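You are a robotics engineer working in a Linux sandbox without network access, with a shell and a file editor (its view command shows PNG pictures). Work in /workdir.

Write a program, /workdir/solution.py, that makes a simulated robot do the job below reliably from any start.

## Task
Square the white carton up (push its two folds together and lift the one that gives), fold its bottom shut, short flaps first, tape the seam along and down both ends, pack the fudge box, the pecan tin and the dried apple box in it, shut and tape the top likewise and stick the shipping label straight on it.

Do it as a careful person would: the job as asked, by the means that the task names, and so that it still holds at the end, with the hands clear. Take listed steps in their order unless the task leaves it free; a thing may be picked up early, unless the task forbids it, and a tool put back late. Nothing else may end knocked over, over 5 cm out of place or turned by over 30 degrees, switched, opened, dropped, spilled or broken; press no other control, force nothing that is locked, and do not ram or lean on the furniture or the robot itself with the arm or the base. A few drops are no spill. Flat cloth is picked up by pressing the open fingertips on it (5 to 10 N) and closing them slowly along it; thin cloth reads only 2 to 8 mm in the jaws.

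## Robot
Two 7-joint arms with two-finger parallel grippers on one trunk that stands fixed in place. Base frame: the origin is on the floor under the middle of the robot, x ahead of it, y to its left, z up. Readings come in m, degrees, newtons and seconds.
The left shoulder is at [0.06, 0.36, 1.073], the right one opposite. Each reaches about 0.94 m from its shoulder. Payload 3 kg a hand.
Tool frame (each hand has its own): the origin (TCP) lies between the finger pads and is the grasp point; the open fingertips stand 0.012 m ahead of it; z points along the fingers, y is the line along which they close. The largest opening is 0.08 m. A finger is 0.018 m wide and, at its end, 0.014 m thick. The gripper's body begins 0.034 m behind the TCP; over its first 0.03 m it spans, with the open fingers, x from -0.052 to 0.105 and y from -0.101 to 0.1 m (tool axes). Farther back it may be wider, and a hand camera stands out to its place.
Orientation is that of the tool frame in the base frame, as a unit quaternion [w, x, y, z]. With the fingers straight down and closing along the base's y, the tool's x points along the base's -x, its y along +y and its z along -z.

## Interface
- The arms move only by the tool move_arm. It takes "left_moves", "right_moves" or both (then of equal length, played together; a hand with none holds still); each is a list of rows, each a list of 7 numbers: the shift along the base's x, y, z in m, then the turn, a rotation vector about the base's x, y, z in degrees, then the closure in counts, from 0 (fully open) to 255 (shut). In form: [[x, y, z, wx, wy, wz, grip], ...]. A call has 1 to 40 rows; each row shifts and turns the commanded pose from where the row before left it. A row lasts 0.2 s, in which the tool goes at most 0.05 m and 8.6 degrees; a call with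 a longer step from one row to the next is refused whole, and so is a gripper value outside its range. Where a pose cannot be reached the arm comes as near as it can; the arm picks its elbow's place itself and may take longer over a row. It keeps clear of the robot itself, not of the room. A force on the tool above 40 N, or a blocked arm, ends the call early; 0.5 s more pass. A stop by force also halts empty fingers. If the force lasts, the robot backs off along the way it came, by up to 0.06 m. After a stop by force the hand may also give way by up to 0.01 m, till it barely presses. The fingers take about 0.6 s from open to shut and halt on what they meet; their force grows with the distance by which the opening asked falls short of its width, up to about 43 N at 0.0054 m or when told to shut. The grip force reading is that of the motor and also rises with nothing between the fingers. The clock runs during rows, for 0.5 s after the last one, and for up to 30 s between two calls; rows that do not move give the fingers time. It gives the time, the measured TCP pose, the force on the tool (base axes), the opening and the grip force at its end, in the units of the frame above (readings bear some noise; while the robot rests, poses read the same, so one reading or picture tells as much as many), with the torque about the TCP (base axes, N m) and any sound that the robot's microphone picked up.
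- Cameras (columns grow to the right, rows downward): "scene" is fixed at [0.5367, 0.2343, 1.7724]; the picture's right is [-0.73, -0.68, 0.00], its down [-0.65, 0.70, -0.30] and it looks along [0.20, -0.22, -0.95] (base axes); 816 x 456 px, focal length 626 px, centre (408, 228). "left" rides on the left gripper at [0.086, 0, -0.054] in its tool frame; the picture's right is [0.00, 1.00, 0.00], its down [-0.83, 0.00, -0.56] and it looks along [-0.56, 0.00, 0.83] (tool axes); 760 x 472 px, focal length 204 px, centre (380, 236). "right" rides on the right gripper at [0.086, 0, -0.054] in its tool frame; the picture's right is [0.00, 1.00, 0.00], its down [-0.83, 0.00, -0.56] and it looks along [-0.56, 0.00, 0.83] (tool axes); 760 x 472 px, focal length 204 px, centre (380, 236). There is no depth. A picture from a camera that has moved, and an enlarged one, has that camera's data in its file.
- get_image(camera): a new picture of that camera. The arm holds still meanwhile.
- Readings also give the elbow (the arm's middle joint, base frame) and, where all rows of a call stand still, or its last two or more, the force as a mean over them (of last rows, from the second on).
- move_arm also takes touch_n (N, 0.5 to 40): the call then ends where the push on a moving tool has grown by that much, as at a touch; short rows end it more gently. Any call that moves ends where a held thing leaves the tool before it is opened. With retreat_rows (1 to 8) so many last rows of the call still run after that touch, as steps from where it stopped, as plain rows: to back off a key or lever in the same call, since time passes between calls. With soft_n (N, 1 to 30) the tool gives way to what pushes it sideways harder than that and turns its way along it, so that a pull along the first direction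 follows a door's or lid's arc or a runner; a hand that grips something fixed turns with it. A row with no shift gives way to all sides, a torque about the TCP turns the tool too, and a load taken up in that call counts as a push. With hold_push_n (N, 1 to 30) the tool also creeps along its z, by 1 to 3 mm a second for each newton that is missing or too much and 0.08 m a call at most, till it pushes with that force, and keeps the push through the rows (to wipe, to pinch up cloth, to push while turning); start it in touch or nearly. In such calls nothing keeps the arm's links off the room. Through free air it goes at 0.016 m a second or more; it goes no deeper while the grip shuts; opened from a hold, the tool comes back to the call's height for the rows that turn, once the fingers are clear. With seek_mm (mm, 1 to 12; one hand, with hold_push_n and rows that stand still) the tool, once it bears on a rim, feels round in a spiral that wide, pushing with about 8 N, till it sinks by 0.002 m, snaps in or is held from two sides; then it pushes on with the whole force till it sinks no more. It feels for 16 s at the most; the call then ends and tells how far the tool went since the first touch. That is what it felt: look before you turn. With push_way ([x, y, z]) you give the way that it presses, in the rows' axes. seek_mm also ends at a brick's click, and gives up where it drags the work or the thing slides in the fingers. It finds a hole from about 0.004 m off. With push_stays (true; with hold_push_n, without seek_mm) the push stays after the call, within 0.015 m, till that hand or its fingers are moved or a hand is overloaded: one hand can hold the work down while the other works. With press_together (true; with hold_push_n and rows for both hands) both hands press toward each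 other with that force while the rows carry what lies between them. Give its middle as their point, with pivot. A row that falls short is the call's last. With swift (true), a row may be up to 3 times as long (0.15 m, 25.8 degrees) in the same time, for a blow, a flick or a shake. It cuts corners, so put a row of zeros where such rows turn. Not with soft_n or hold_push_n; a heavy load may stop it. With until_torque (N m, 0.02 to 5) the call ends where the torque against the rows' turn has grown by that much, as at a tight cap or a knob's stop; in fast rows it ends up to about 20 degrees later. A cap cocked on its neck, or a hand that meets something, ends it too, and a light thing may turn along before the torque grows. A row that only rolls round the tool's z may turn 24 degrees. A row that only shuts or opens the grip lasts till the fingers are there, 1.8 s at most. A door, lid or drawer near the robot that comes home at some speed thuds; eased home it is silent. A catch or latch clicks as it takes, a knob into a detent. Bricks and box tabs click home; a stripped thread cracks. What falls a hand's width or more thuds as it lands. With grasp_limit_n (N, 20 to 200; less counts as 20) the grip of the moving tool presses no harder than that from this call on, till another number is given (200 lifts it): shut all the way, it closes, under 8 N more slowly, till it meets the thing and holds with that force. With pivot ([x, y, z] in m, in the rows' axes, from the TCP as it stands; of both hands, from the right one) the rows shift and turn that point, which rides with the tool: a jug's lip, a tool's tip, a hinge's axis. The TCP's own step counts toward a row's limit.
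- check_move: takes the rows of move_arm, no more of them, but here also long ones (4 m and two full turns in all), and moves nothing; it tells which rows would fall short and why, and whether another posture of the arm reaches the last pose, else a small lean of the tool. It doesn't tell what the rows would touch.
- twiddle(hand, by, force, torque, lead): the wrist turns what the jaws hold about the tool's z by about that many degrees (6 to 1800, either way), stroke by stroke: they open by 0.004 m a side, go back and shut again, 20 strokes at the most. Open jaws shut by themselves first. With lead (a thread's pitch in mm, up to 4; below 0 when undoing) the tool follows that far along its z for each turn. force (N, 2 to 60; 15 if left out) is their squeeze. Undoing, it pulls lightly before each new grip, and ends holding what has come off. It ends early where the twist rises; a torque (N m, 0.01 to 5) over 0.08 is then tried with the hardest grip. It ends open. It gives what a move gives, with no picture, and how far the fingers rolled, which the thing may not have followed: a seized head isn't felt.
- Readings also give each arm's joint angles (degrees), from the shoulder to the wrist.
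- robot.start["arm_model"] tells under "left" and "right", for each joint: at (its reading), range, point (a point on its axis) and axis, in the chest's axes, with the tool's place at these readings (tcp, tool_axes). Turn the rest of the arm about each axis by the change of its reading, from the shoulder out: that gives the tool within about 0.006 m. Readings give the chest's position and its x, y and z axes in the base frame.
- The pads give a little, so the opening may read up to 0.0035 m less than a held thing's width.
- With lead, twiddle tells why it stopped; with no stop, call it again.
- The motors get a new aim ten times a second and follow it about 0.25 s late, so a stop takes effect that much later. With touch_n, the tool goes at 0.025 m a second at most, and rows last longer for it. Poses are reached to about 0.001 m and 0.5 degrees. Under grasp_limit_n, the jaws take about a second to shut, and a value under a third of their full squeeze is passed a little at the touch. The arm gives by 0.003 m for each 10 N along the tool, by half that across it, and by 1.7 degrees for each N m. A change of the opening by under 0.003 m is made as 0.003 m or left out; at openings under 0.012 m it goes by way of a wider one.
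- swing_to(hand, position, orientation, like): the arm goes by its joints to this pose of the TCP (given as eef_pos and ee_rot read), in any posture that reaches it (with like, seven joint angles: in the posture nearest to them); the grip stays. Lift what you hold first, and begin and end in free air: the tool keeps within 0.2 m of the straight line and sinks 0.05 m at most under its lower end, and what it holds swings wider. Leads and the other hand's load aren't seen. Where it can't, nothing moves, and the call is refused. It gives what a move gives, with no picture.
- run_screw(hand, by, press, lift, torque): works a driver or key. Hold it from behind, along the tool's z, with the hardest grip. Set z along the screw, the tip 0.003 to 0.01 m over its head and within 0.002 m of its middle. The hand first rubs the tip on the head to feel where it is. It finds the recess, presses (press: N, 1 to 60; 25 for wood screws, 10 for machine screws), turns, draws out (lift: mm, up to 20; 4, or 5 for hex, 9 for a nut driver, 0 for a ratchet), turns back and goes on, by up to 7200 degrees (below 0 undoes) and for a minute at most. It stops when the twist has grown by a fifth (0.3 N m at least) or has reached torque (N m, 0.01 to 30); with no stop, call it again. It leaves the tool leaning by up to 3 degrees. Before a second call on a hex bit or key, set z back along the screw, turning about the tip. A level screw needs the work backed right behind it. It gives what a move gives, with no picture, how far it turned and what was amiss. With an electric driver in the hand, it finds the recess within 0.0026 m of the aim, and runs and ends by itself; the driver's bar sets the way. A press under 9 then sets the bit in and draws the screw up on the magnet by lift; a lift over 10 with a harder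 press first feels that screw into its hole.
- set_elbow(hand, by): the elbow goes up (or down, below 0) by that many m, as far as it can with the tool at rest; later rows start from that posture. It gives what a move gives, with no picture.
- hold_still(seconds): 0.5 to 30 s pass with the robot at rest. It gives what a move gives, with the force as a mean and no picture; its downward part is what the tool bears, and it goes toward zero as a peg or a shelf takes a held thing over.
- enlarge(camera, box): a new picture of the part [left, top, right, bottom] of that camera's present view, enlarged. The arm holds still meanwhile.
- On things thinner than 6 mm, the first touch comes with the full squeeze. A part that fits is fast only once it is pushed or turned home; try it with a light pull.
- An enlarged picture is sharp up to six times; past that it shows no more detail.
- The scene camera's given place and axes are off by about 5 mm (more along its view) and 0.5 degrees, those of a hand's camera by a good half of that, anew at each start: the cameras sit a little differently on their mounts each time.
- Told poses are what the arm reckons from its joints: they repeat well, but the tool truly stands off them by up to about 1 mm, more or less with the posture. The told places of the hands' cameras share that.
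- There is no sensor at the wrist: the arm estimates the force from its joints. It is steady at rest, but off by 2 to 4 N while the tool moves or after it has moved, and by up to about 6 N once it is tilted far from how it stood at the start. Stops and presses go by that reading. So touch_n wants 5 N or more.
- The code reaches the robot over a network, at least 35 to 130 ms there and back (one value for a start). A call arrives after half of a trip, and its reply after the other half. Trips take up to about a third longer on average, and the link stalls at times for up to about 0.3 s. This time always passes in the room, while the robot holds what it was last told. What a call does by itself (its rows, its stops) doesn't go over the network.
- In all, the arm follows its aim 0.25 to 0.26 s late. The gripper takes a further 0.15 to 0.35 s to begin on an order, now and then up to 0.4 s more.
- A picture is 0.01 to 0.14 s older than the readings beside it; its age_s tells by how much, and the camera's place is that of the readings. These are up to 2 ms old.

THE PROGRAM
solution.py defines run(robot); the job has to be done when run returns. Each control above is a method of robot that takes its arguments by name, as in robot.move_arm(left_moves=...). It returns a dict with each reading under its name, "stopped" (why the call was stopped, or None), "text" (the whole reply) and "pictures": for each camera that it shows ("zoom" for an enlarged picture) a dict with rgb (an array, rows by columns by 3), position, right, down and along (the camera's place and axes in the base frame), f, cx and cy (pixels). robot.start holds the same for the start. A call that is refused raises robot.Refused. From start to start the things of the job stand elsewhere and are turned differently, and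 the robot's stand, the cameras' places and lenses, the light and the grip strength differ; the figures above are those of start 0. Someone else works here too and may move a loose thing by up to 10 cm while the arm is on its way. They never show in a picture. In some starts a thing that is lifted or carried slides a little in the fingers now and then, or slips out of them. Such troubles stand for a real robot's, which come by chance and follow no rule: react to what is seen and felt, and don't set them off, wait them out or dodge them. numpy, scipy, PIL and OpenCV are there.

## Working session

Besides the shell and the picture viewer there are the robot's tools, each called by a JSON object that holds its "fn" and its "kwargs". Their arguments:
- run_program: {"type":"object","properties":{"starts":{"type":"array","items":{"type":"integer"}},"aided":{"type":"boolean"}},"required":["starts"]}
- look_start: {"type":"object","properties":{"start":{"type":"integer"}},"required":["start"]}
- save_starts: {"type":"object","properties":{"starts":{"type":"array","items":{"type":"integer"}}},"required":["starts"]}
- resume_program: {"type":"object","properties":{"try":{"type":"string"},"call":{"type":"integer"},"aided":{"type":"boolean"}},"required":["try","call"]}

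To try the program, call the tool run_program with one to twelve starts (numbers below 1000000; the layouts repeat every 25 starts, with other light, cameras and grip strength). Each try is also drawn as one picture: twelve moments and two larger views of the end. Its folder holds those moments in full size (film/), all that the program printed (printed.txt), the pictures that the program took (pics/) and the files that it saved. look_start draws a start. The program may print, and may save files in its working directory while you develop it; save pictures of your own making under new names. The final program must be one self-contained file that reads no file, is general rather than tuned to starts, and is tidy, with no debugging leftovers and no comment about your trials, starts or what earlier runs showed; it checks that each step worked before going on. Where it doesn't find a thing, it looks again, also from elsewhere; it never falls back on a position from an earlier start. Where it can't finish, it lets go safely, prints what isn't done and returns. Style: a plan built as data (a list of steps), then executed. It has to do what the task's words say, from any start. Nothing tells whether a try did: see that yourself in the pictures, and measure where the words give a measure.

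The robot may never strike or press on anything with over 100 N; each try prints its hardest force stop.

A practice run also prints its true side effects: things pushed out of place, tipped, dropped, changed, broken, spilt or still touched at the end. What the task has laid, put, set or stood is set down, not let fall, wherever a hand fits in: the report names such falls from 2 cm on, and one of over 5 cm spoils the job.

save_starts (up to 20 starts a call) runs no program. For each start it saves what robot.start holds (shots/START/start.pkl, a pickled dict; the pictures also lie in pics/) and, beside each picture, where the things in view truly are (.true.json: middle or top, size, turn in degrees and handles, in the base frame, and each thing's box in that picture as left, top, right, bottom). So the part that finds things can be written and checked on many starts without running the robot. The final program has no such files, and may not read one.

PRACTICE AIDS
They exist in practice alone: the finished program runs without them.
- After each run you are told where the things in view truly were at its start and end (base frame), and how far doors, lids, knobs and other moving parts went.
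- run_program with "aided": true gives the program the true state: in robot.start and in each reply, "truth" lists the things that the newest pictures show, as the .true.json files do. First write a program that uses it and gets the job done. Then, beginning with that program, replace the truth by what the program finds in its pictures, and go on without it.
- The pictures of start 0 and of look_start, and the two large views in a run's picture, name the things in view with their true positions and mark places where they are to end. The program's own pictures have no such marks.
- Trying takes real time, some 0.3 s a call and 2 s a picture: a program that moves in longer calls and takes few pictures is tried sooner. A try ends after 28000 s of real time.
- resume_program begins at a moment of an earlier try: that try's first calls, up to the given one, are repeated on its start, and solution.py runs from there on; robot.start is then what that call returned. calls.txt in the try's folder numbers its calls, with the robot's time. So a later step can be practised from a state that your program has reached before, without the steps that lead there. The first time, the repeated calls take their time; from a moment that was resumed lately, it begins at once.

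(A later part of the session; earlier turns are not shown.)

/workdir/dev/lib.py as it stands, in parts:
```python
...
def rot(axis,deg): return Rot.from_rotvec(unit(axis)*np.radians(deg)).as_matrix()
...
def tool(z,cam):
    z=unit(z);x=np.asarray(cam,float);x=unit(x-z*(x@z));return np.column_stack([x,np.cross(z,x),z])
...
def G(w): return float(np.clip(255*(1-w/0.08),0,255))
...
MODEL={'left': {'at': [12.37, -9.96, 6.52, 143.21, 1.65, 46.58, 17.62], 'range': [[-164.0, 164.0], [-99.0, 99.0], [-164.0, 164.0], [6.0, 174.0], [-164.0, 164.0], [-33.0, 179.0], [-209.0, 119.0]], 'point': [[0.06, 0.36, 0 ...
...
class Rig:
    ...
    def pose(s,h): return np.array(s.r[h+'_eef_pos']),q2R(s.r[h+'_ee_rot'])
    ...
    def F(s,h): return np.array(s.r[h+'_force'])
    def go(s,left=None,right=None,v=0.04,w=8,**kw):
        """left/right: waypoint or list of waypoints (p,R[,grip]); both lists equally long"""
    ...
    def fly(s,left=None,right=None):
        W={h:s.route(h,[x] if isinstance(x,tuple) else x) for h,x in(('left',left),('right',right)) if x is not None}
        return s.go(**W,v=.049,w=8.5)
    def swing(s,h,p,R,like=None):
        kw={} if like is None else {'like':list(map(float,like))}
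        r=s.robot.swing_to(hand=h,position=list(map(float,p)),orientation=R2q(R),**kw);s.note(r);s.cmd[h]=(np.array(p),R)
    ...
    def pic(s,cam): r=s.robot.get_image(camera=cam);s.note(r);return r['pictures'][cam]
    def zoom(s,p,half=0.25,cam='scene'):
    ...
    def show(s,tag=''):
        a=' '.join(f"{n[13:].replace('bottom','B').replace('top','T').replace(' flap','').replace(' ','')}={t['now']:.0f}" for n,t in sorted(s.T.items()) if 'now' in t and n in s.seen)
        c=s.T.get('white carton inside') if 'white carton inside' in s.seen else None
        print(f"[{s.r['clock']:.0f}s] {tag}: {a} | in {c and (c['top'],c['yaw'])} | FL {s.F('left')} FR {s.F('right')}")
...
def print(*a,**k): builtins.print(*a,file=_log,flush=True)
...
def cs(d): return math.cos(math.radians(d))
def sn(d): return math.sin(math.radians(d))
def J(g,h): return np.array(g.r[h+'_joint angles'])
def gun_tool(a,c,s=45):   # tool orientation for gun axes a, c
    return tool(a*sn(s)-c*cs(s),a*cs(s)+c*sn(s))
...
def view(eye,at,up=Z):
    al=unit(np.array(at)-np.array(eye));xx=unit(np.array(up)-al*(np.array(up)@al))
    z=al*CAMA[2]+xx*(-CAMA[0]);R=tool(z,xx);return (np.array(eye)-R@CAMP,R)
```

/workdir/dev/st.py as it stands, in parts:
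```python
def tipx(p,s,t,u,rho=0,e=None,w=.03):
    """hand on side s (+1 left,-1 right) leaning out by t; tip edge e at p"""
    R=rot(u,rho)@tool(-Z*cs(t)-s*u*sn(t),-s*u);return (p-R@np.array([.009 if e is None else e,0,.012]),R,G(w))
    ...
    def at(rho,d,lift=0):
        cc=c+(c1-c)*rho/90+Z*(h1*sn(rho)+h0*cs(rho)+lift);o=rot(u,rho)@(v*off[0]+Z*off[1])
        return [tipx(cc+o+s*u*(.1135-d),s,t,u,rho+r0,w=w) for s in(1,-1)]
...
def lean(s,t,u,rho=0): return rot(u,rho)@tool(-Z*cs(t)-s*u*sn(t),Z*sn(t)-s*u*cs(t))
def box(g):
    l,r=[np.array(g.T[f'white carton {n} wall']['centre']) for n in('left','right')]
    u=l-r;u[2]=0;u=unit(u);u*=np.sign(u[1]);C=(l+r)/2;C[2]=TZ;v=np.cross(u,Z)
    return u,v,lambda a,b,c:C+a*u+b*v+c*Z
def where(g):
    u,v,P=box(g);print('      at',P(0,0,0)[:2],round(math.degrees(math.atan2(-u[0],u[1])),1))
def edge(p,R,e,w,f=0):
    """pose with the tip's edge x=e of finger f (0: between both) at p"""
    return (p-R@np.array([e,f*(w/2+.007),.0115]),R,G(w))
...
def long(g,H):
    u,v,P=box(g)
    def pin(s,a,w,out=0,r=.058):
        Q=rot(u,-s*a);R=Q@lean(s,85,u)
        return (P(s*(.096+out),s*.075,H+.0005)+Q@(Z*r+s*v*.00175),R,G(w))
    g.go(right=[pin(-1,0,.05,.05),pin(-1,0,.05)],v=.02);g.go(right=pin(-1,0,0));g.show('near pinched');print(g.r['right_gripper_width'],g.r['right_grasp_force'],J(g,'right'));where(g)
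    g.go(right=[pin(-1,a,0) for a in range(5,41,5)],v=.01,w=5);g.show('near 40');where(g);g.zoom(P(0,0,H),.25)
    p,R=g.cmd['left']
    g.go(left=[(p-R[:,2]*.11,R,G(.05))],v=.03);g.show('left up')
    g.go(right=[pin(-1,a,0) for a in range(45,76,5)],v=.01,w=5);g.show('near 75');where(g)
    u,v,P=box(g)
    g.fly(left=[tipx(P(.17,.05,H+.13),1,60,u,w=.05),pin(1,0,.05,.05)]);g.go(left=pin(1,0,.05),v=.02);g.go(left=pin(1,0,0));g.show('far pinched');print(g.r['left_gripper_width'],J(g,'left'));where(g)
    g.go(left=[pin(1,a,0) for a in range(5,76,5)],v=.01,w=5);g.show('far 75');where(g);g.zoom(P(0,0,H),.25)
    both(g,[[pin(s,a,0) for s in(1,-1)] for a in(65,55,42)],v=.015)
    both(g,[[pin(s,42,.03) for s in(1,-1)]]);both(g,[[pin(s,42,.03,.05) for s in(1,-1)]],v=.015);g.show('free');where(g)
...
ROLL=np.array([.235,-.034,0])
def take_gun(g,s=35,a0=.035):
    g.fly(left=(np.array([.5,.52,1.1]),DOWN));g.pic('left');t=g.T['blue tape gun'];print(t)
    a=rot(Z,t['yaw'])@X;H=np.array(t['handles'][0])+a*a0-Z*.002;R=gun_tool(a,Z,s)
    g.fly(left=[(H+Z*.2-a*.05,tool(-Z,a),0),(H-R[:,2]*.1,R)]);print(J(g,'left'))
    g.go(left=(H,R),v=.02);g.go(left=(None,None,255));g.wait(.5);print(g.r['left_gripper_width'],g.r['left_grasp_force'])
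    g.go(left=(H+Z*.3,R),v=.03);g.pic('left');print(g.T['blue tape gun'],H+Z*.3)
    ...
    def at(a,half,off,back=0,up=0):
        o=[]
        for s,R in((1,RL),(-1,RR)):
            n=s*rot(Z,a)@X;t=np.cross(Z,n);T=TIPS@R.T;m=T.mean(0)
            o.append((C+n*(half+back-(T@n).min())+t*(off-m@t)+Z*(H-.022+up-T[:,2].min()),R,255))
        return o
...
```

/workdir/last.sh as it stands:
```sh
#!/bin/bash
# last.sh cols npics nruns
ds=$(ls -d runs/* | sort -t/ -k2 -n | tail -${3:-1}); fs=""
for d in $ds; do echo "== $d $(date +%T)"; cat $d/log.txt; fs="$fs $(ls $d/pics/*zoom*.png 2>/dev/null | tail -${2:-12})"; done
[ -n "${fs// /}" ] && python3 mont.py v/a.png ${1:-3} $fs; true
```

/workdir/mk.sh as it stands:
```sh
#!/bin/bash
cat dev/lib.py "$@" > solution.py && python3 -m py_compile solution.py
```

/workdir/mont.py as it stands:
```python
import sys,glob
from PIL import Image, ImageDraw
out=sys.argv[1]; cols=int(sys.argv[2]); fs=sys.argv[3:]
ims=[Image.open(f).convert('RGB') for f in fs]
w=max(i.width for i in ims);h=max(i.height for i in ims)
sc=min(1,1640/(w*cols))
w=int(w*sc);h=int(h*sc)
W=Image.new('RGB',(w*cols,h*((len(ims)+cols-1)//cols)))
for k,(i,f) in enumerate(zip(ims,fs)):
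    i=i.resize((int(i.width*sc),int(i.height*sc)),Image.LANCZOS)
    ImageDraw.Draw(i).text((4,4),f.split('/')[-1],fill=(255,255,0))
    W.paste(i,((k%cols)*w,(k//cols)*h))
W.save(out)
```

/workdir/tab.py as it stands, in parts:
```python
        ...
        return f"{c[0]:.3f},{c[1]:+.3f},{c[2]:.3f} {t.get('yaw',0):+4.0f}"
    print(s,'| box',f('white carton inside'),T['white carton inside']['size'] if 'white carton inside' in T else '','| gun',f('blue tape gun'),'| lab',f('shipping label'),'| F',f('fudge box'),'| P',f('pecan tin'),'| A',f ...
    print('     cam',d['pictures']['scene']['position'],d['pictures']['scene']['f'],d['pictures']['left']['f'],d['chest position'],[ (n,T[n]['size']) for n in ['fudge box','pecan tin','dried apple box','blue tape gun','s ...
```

View /workdir/v/a.png

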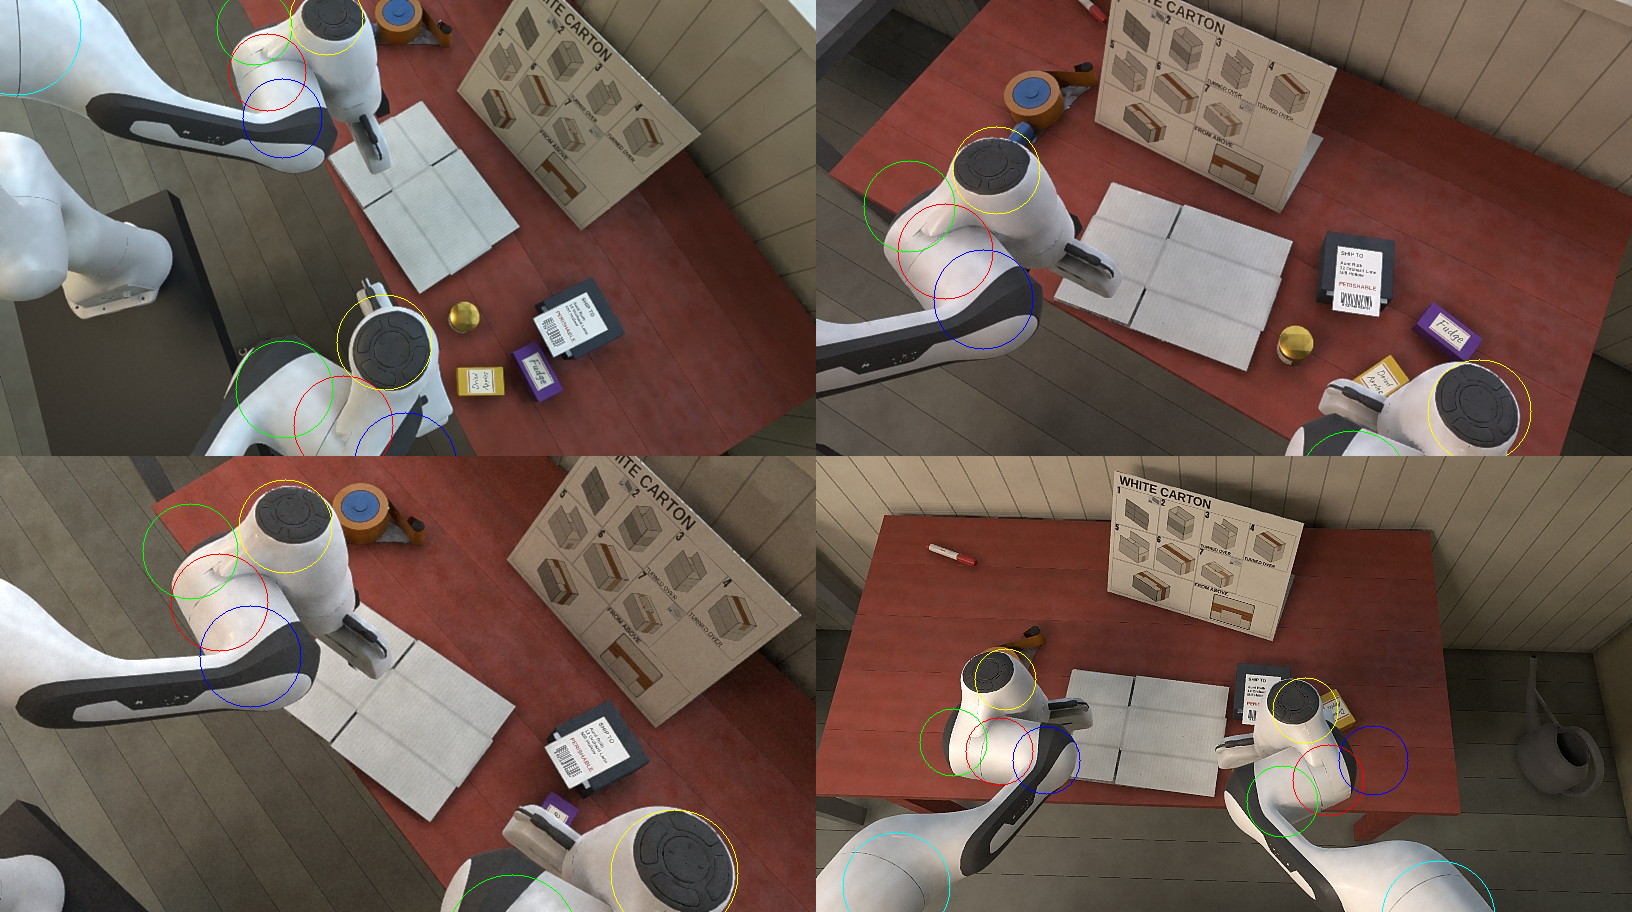

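```bash
cd /workdir
cat > dev/e1.py <<'E'
S,A0,C0=30,.028,.006
def gp2(p,T,lam):
    a=-Z*cs(lam)-T*sn(lam);b=-T*cs(lam)+Z*sn(lam);c=np.cross(a,b)
    return (p-a*(ROLL[0]-A0)-b*ROLL[1]+c*C0,gun_tool(a,c,S))
def strip(g,H):
    u,v,P=box(g);gp=lambda a,z,lam:gp2(P(a,0,H+z),u,lam)
    g.swing('left',*gp(.2,.12,40),like=[-60,-50,75,110,70,30,0]);print(J(g,'left'))
    g.go(left=[gp(-.008,.06,38),gp(-.008,.03,38)]);print(J(g,'left'),g.F('right'))
    def sh(t): print(t,(g.F('left')-F0).round(1),np.round(np.array(g.r['left_wrist_torque'])-T0,2),g.F('right'),repr(g.r['text'].split('clock')[0]))
    g.go(left=gp(-.008,.025,38),v=.002);F0=g.F('left');T0=np.array(g.r['left_wrist_torque']);z=.025
    while z>.003:
        z-=.002;g.go(left=gp(-.008,z,38),v=.002);sh(f'z {z:.3f}')
        if (g.F('left')-F0)[2]>6.5: break
    g.go(left=[gp(.07,z,38),gp(.106,z,50)],v=.006,w=4);sh('edge');where(g)
    g.go(left=[gp(.110+.012*sn(k),z*cs(k),50+k*15/90) for k in range(0,91,15)],v=.004,w=4);sh('corner');where(g)
    g.go(left=gp(.121,-.015,65),v=.004);sh('wall 15');where(g)
    g.go(left=gp(.121,-.045,65),v=.005);sh('wall 45');where(g);print(J(g,'left'))
    for lam in(50,42,35,28):
        o=max(0,.0288*sn(47-lam));g.go(left=gp(.121+o*.7,-.045,lam),v=.01,w=3);sh(f'lam {lam}')
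    g.go(left=gp(.17,-.045,28),v=.008);sh('away');g.go(left=gp(.25,.08,30),v=.03);where(g);print(J(g,'left'))
def main(robot):
    g=Rig(robot,(G(.03),G(.018)));g.pic('scene');H=.1035;u,v,P=box(g)
    p,R=g.cmd['right'];g.go(right=(p-Z*.007,R),left=tipx(P(.22,0,.28),1,50,u,w=.08),v=.02);g.show('pressed');where(g)
    a=rot(Z,-44)@X;Hn=np.array([.842,.462,.769+C0])+a*A0;R=gun_tool(a,Z,S)
    g.fly(left=[(Hn+Z*.2-a*.05,R,G(.06)),(Hn-R[:,2]*.08,R)]);qg=J(g,'left');g.go(left=(Hn,R),v=.02);g.go(left=(None,None,255));print(g.r['left_gripper_width'],g.F('left'))
    g.go(left=(Hn+Z*.3,R),v=.03);g.pic('left');print(g.T['blue tape gun'],Hn+Z*.3)
    strip(g,H)
    p,R2=g.cmd['right'];g.go(right=(p+Z*.02,R2),v=.005);g.fly(right=tipx(P(-.22,0,.28),-1,70,u))
    g.swing('left',Hn+Z*.3,R,like=qg);g.pic('left');print(g.T['blue tape gun']);g.go(left=(Hn+Z*.02,R));g.go(left=(Hn+Z*.002,R),v=.004)
    g.go(left=(None,None,G(.06)));g.go(left=[(Hn-R[:,2]*.08,R),(Hn+Z*.25-a*.1,R)]);g.fly(left=tipx(P(.22,0,.22),1,70,u));g.zoom(P(.1,0,.08),.2,'left');g.show('taped')
    t=g.T['shipping label'];c=np.array(t['centre']);d=rot(Z,t['yaw']+90)@X;s=np.cross(Z,d);E=c-d*.057
    p=38;R=tool(d*cs(p)-Z*sn(p),-s);w=.024;at=lambda a,z,w:(E+d*a+Z*z,R,G(w))
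    g.fly(right=[at(-.03,.15,w),at(-.025,.008,w)],left=view(P(-.03,-.22,.2),P(-.03,0,.11)));print(J(g,'right'),J(g,'left'))
    g.go(right=at(.001,.008,w),v=.005);print(g.F('right'))
    g.go(right=at(.001,.008,0));print(g.F('right'),g.r['right_gripper_width'],g.T['shipping label'])
    g.go(right=[at(a,z,0) for a,z in((-.01,.02),(-.04,.05),(-.08,.09),(-.1,.17))],v=.006);g.pic('right');print(g.T['shipping label'],g.pose('right')[0])
    u,v,P=box(g);L=lambda a,z,p,w=0:(P(a,-.025,H+.0035+z),tool(u*cs(p)-Z*sn(p),v),G(w))
    g.fly(right=L(-.1,.14,35));print(J(g,'right'));g.zoom(P(-.05,-.025,.17),.15,'left');print(g.T['shipping label'],g.pose('right')[0]);g.zoom(P(-.05,-.025,.2),.1,'right')
E
./mk.sh dev/st.py dev/e1.py
```

```text
(no output)
```

{"fn": "resume_program", "kwargs": {"try": "049_start37", "call": 231, "aided": true}}

```text
start 37: the program ran to its end; ended at 529 s after 49 calls; force stops 0; side effects: gift label is still touched; picture: runs/050_start37/film.png
truly, at the start (base frame, m): fudge box middle [0.677, -0.237, 0.758], turned 3.0 degrees; white carton inside top [0.643, 0.178, 0.818], turned -89.0 degrees; pecan tin middle [0.507, -0.434, 0.771], turned -43.0 degrees; dried apple box middle [0.642, -0.367, 0.76], turned -29.0 degrees; shipping label middle [0.803, -0.216, 0.815], turned -115.0 degrees; white carton left bottom flap middle [0.602, 0.213, 0.748], turned to 0.0 degrees (shut 90.0, open 0.0); white carton left wall middle [0.687, 0.214, 0.748], turned to 2.0 degrees (shut 90.0, open 0.0); white carton front bottom flap middle [0.599, 0.177, 0.742], turned to 0.0 degrees (shut 90.0, open 0.0); white carton left top flap middle [0.772, 0.216, 0.748], turned to 0.0 degrees (shut 90.0, open 0.0); white carton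 front top flap middle [0.776, 0.18, 0.742], turned to 0.0 degrees (shut 90.0, open 0.0); white carton back bottom flap middle [0.601, 0.027, 0.751], turned to 0.0 degrees (shut 90.0, open 0.0); white carton back wall middle [0.69, 0.029, 0.751], turned to 178.0 degrees (shut 90.0, open 0.0); white carton back top flap middle [0.779, 0.031, 0.751], turned to 0.0 degrees (shut 90.0, open 0.0)
truly, at the end (base frame, m): white carton middle [0.619, 0.117, 0.792], turned 91.0 degrees; dried apple box middle [0.695, 0.121, 0.799], turned -92.0 degrees; shipping label middle [0.671, 0.073, 0.936], turned 2.0 degrees; white carton front top flap middle [0.657, 0.117, 0.843], turned to 90.3 degrees (shut 90.0, open 0.0); white carton left top flap middle [0.696, 0.048, 0.839], turned to 90.0 degrees (shut 90.0, open 0.0); white carton front bottom flap middle [0.657, 0.117, 0.742], turned to 90.0 degrees (shut 90.0, open 0.0); white carton right top flap middle [0.696, 0.195, 0.839], turned to 90.0 degrees (shut 90.0, open 0.0); white carton back top flap middle [0.734, 0.125, 0.843], turned to 89.9 degrees (shut 90.0, open 0.0); white carton left wall middle [0.698, 0.01, 0.792], turned to 87.4 degrees (shut 90.0, open 0.0); white carton right wall middle [0.694, 0.233, 0.792], turned to 87.4 degrees (shut 90.0, open 0.0); white carton back wall middle [0.773, 0.126, 0.792], turned to 92.6 degrees (shut 90.0, open 0.0); label feeder middle [0.826, -0.227, 0.777], turned -115.0 degrees
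truly, parts that move: white carton left bottom flap turns from 90 (shut) to 0 (open) degrees: 0 at the start, 0 to 89.9 on the way, 89.7 at the end; white carton left wall turns from 90 (shut) to 0 (open) degrees: 2 at the start, 2 to 87.5 on the way, 87.4 at the end; white carton front bottom flap turns from 90 (shut) to 0 (open) degrees: 0 at the start, 0 to 90.2 on the way, 90 at the end; white carton left top flap turns from 90 (shut) to 0 (open) degrees: 0 at the start, -86.9 to 107.4 on the way, 90 at the end; white carton front top flap turns from 90 (shut) to 0 (open) degrees: 0 at the start, -36 to 90.3 on the way, 90.3 at the end; white carton back bottom flap turns from 90 (shut) to 0 (open) degrees: 0 at the start, 0 to 90.2 on the way, 90 at the end; white carton back wall turns from 90 (shut) to 0 (open) degrees: 178 at the start, 92.5 to 178 on the way, 92.6 at the end; white carton back top flap turns from 90 (shut) to 0 (open) degrees: 0 at the start, -25.8 to 89.9 on the way, 89.9 at the end
```

```bash
cd /workdir && ./last.sh 2 6 | sed -e 's/[a-z]*B=[0-9]* //g;s/backwall=[0-9]* //;s/rightwall=[0-9]* //'; tail -12 runs/050*/calls.txt; grep -B1 swing runs/050*/calls.txt
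```

```text
== runs/050_start37 21:51:14
[441s] pressed: backT=90 frontT=90 leftT=90 leftwall=88 rightT=90 | in None | FL [ 1.6 -2.7  0.5] FR [ 0.9 -0.5 16.4]
      at [0.6955 0.1235] 1.3
0.0221 [ 2.4 -1.8  2.1]
{'name': 'blue tape gun', 'centre': [0.921, 0.412, 1.064], 'size': [0.307, 0.125, 0.058], 'yaw': -44.0, 'tilt': 3, 'foot_top_z': [1.026, 1.102], 'handles': [[0.842, 0.464, 1.07]]} [0.8621 0.4425 1.075 ]
[-84.1 -12.8  72.6 126.1 109.4  35.  -68.9]
[-89.6 -31.1 100.6 123.7 142.6  27.2 -76.8] [ 1.7 -0.2 16.1]
z 0.023 [ 0.3 -0.5  0.4] [ 0.1   0.02 -0.06] [ 1.7 -0.2 16.5] ''
z 0.021 [0.6 0.1 0.2] [-0.07  0.01 -0.03] [ 1.8 -0.1 16.8] ''
z 0.019 [ 0.3 -0.3  0.5] [0.05 0.09 0.05] [ 1.7 -0.2 16.3] ''
z 0.017 [ 0.3 -0.4  0.7] [-0.04  0.07  0.06] [ 1.8 -0.2 16.8] ''
z 0.015 [ 0.4 -0.5  0.7] [-0.06  0.06 -0.03] [ 1.7 -0.2 16.6] ''
z 0.013 [ 0.3 -0.3  0.8] [0.   0.15 0.08] [ 1.7 -0.2 17.1] ''
z 0.011 [ 0.9 -0.1  5.2] [-0.43  0.06  0.05] [ 1.7 -0.2 16.4] ''
z 0.009 [0.7 0.1 8.4] [-0.73  0.05 -0.04] [ 1.8 -0.3 16.4] ''
edge [ 1.  -1.5  4.5] [-0.6  -0.04 -0.03] [ 1.7 -1.  15.6] ''
      at [0.6955 0.1235] 1.3
corner [-0.1  7.   7.6] [-0.44  0.16 -0.62] [ 1.4 -1.4 15.3] ''
      at [0.6955 0.1235] 1.3
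wall 15 [ 0.3 17.  17.6] [-1.19 -0.06 -0.29] [ 1.6 -1.5 15.7] ''
      at [0.6955 0.1235] 1.3
wall 45 [1.1 2.8 0.8] [ 0.25  0.08 -0.26] [ 0.5 -0.7 16.6] ''
      at [0.696  0.1215] 1.0
[-135.5  -40.2  120.9  131.8  144.3   76.6  -70.7]
lam 50 [ 0.8  1.5 -0.5] [ 0.13  0.07 -0.14] [ 0.7 -0.5 16.4] ''
lam 42 [ 0.   1.8 -0.1] [-0.1   0.06 -0.33] [ 0.  -0.8 16.6] ''
lam 35 [-0.2  3.3 -1.1] [ 0.21 -0.08 -0.19] [ 0.  -0.5 17. ] ''
lam 28 [-0.3  2.3 -1.7] [ 0.2  -0.13  0.11] [ 0.  -0.6 15.8] ''
away [ 1.2  0.  -0.7] [-0.21 -0.09 -0.05] [-0.1 -0.5 16.3] ''
      at [0.696  0.1215] 1.0
[-98.  -23.8  82.8 126.9 113.1  40.3 -74.7]
{'name': 'blue tape gun', 'centre': [0.922, 0.41, 1.064], 'size': [0.307, 0.125, 0.058], 'yaw': -44.0, 'tilt': 3, 'foot_top_z': [1.027, 1.101], 'handles': [[0.843, 0.462, 1.069]]}
[506s] taped: backT=90 frontT=90 leftT=90 leftwall=87 rightT=90 | in None | FL [ 2.7 -3.7  0.4] FR [ 2.2 -1.7 -2.2]
[ 73.3  70.2 -53.2 111.1  37.2  -3.4 -47.6] [-34.4  78.3  54.5 140.6 158.4 112.7 -61.1]
[-3.1  0.2  0.9]
[-4.8 -1.5  9.8] 0.0047 {'name': 'shipping label', 'centre': [0.803, -0.216, 0.817], 'size': [0.076, 0.114, 0.0], 'yaw': -115.0, 'tilt': 0, 'foot_top_z': [0.815, 0.82]}
{'name': 'shipping label', 'centre': [0.701, -0.167, 0.934], 'size': [0.076, 0.114, 0.0], 'yaw': -114.0, 'tilt': 49, 'foot_top_z': [0.892, 0.975]} [ 0.6588 -0.1476  0.981 ]
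[   0.8   33.1   27.8   99.    57.5   43.8 -200.4]
{'name': 'shipping label', 'centre': [0.671, 0.073, 0.936], 'size': [0.076, 0.114, 0.0], 'yaw': 2.0, 'tilt': 47, 'foot_top_z': [0.897, 0.976]} [0.6722 0.0235 0.9833]
269 506.2 s get_image
270 506.2 s enlarge
271 514.5 s move_arm
272 516.3 s move_arm
273 517.5 s move_arm
274 525.0 s move_arm
275 525.1 s get_image
276 529.1 s move_arm
277 529.1 s get_image
278 529.2 s enlarge
279 529.3 s get_image
280 529.4 s enlarge
117 190.6 s get_image
118 197.2 s swing_to
--
238 449.2 s get_image
239 454.6 s swing_to
--
261 489.8 s move_arm
262 496.7 s swing_to
```

View /workdir/v/a.png

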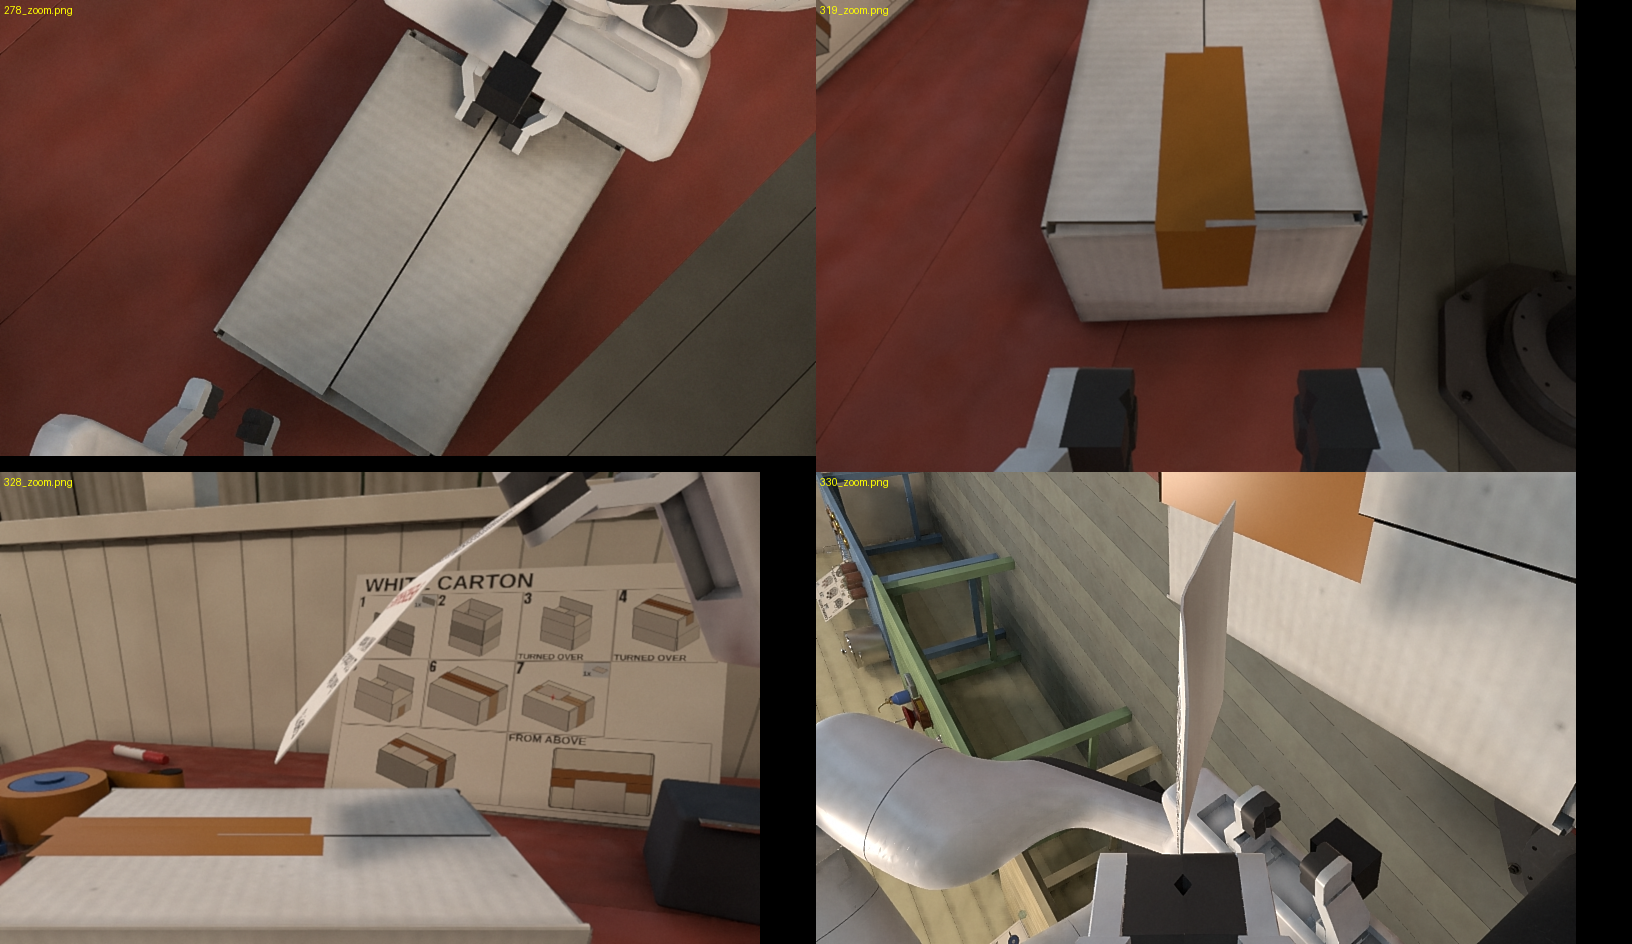

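```bash
cd /workdir && python3 - <<'E'
s=open('dev/st.py').read();e=open('dev/e1.py').read()
open('dev/st.py','w').write(s+e.split('def main')[0])
E
cat > dev/e1.py <<'E'
def main(robot):
    g=Rig(robot,(G(.03),255));g.pic('scene');H=.105;u,v,P=box(g)
    L=lambda a,z,p,w=0:(P(a,-.03,H+z),tool(u*cs(p)-Z*sn(p),v),G(w))
    def sh(t,cam='left'):
        g.zoom(P(-.02,-.03,.13),.12,cam);l=g.T['shipping label'];print(t,np.array(l['centre'])-P(0,0,H),l['yaw'],l['tilt'],l['foot_top_z'],g.F('left'),g.F('right'),repr(g.r['text'].split('clock')[0]))
    g.go(right=L(-.035,.1,35),v=.01);g.go(right=L(-.035,.078,35),v=.003);sh('tip')
    g.go(right=L(-.055,.05,35),v=.003);sh('half')
    g.go(right=[L(-.062,.03,35),L(-.065,.02,35)],v=.003);sh('down')
    R=lean(1,40,u);pr=lambda a,z,w=.035:edge(P(a,-.03,H+z),R,-.009,w)
    g.fly(left=[tipx(P(.15,-.15,.25),1,70,u),pr(.06,.1),pr(.03,.02)]);print(J(g,'left'))
    g.go(left=[pr(.03,-.003),pr(-.005,-.003)],v=.004);sh('pressed','right')
    g.go(right=L(-.065,.024,35,.016));sh('open','right')
    g.go(right=L(-.08,.024,35,.016),v=.002);sh('back 15','right')
    g.go(right=L(-.11,.024,35,.016),v=.002);sh('back 45','right')
    g.go(right=L(-.2,.1,35,.016),v=.02);sh('away')
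    g.go(left=[pr(-.06,-.003),pr(-.06,.01),pr(.05,.1)],v=.006);sh('wiped')
E
./mk.sh dev/st.py dev/e1.py
```

```text
(no output)
```

{"fn": "resume_program", "kwargs": {"try": "050_start37", "call": 280, "aided": true}}

```text
start 37: the program ran to its end; ended at 565 s after 30 calls; force stops 0; side effects: none; picture: runs/051_start37/film.png
truly, at the start (base frame, m): fudge box middle [0.677, -0.237, 0.758], turned 3.0 degrees; white carton inside top [0.643, 0.178, 0.818], turned -89.0 degrees; pecan tin middle [0.507, -0.434, 0.771], turned -43.0 degrees; dried apple box middle [0.642, -0.367, 0.76], turned -29.0 degrees; shipping label middle [0.803, -0.216, 0.815], turned -115.0 degrees; white carton left bottom flap middle [0.602, 0.213, 0.748], turned to 0.0 degrees (shut 90.0, open 0.0); white carton left wall middle [0.687, 0.214, 0.748], turned to 2.0 degrees (shut 90.0, open 0.0); white carton front bottom flap middle [0.599, 0.177, 0.742], turned to 0.0 degrees (shut 90.0, open 0.0); white carton left top flap middle [0.772, 0.216, 0.748], turned to 0.0 degrees (shut 90.0, open 0.0); white carton front top flap middle [0.776, 0.18, 0.742], turned to 0.0 degrees (shut 90.0, open 0.0); white carton back bottom flap middle [0.601, 0.027, 0.751], turned to 0.0 degrees (shut 90.0, open 0.0); white carton back wall middle [0.69, 0.029, 0.751], turned to 178.0 degrees (shut 90.0, open 0.0); white carton back top flap middle [0.779, 0.031, 0.751], turned to 0.0 degrees (shut 90.0, open 0.0)
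truly, at the end (base frame, m): white carton middle [0.626, 0.071, 0.792], turned 89.0 degrees; fudge box middle [0.696, 0.071, 0.761], turned -2.0 degrees; pecan tin middle [0.716, 0.007, 0.778], turned -48.0 degrees; dried apple box middle [0.701, 0.073, 0.799], turned -93.0 degrees; shipping label middle [0.664, 0.064, 0.874], turned 1.0 degrees; white carton right top flap middle [0.705, 0.147, 0.84], turned to 88.8 degrees (shut 90.0, open 0.0); white carton left top flap middle [0.7, 0.0, 0.84], turned to 88.8 degrees (shut 90.0, open 0.0); white carton front top flap middle [0.656, 0.071, 0.866], turned to 53.0 degrees (shut 90.0, open 0.0); white carton back top flap middle [0.749, 0.076, 0.866], turned to 52.5 degrees (shut 90.0, open 0.0); white carton left wall middle [0.701, -0.038, 0.792], turned to 87.4 degrees (shut 90.0, open 0.0); white carton right wall middle [0.704, 0.185, 0.792], turned to 87.4 degrees (shut 90.0, open 0.0); white carton left bottom flap middle [0.7, 0.0, 0.745], turned to 89.7 degrees (shut 90.0, open 0.0); white carton back wall middle [0.779, 0.076, 0.792], turned to 92.6 degrees (shut 90.0, open 0.0); white carton back bottom flap middle [0.741, 0.076, 0.742], turned to 90.0 degrees (shut 90.0, open 0.0); label feeder middle [0.826, -0.227, 0.777], turned -115.0 degrees; blue tape gun middle [0.837, 0.259, 0.769], turned 74.0 degrees
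truly, parts that move: white carton left bottom flap turns from 90 (shut) to 0 (open) degrees: 0 at the start, 0 to 89.7 on the way, 89.7 at the end; white carton left wall turns from 90 (shut) to 0 (open) degrees: 2 at the start, 2 to 87.5 on the way, 87.4 at the end; white carton front bottom flap turns from 90 (shut) to 0 (open) degrees: 0 at the start, 0 to 90 on the way, 90 at the end; white carton left top flap turns from 90 (shut) to 0 (open) degrees: 0 at the start, 0 to 90 on the way, 88.8 at the end; white carton front top flap turns from 90 (shut) to 0 (open) degrees: 0 at the start, 0 to 90.3 on the way, 53 at the end; white carton back bottom flap turns from 90 (shut) to 0 (open) degrees: 0 at the start, 0 to 90 on the way, 90 at the end; white carton back wall turns from 90 (shut) to 0 (open) degrees: 178 at the start, 92.5 to 178 on the way, 92.6 at the end; white carton back top flap turns from 90 (shut) to 0 (open) degrees: 0 at the start, 0 to 89.9 on the way, 52.5 at the end
```

```bash
cd /workdir && ./last.sh 3 9
```

```text
== runs/051_start37 21:59:32
tip [-0.0285  0.0215  0.056 ] 2.0 18 [0.883, 0.919] [ 2.8  5.2 -1.3] [ 0.7 -3.   0.1] ''
half [-0.0305  0.0035  0.039 ] 2.0 3 [0.869, 0.899] [ 2.9  5.2 -1.4] [0.3 0.4 0.2] ''
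down [-0.0285 -0.0095  0.017 ] 2.0 28 [0.845, 0.878] [ 3.1  5.3 -1.5] [-0.3 -0.3  4.5] ''
[-32.5  41.1  48.5 114.   19.5  31.5  81.3]
pressed [-0.0225 -0.0105  0.009 ] 0.0 0 [0.845, 0.864] [-1.2  3.3  8.4] [ 4.8 -6.1  3.7] ''
open [-0.0235 -0.0125  0.007 ] 0.0 0 [0.845, 0.86] [-1.1  1.7  8.3] [ 3.  -2.9  0. ] ''
back 15 [-0.0235 -0.0145  0.    ] 0.0 0 [0.845, 0.845] [0.7 0.  8.1] [1.1 2.2 0.2] ''
back 45 [-0.0225 -0.0145  0.    ] 0.0 0 [0.845, 0.845] [0.7 0.3 7.9] [1.4 3.4 1.5] ''
away [-0.0225 -0.0145  0.    ] 0.0 0 [0.845, 0.845] [ 1.  -0.1  7.8] [ 0.4 -0.2 -1.4] ''
wiped [-0.0315 -0.0595  0.029 ] 1.0 37 [0.851, 0.898] [ 1.4 -4.   0.8] [ 0.3 -0.5 -1.9] ''
```

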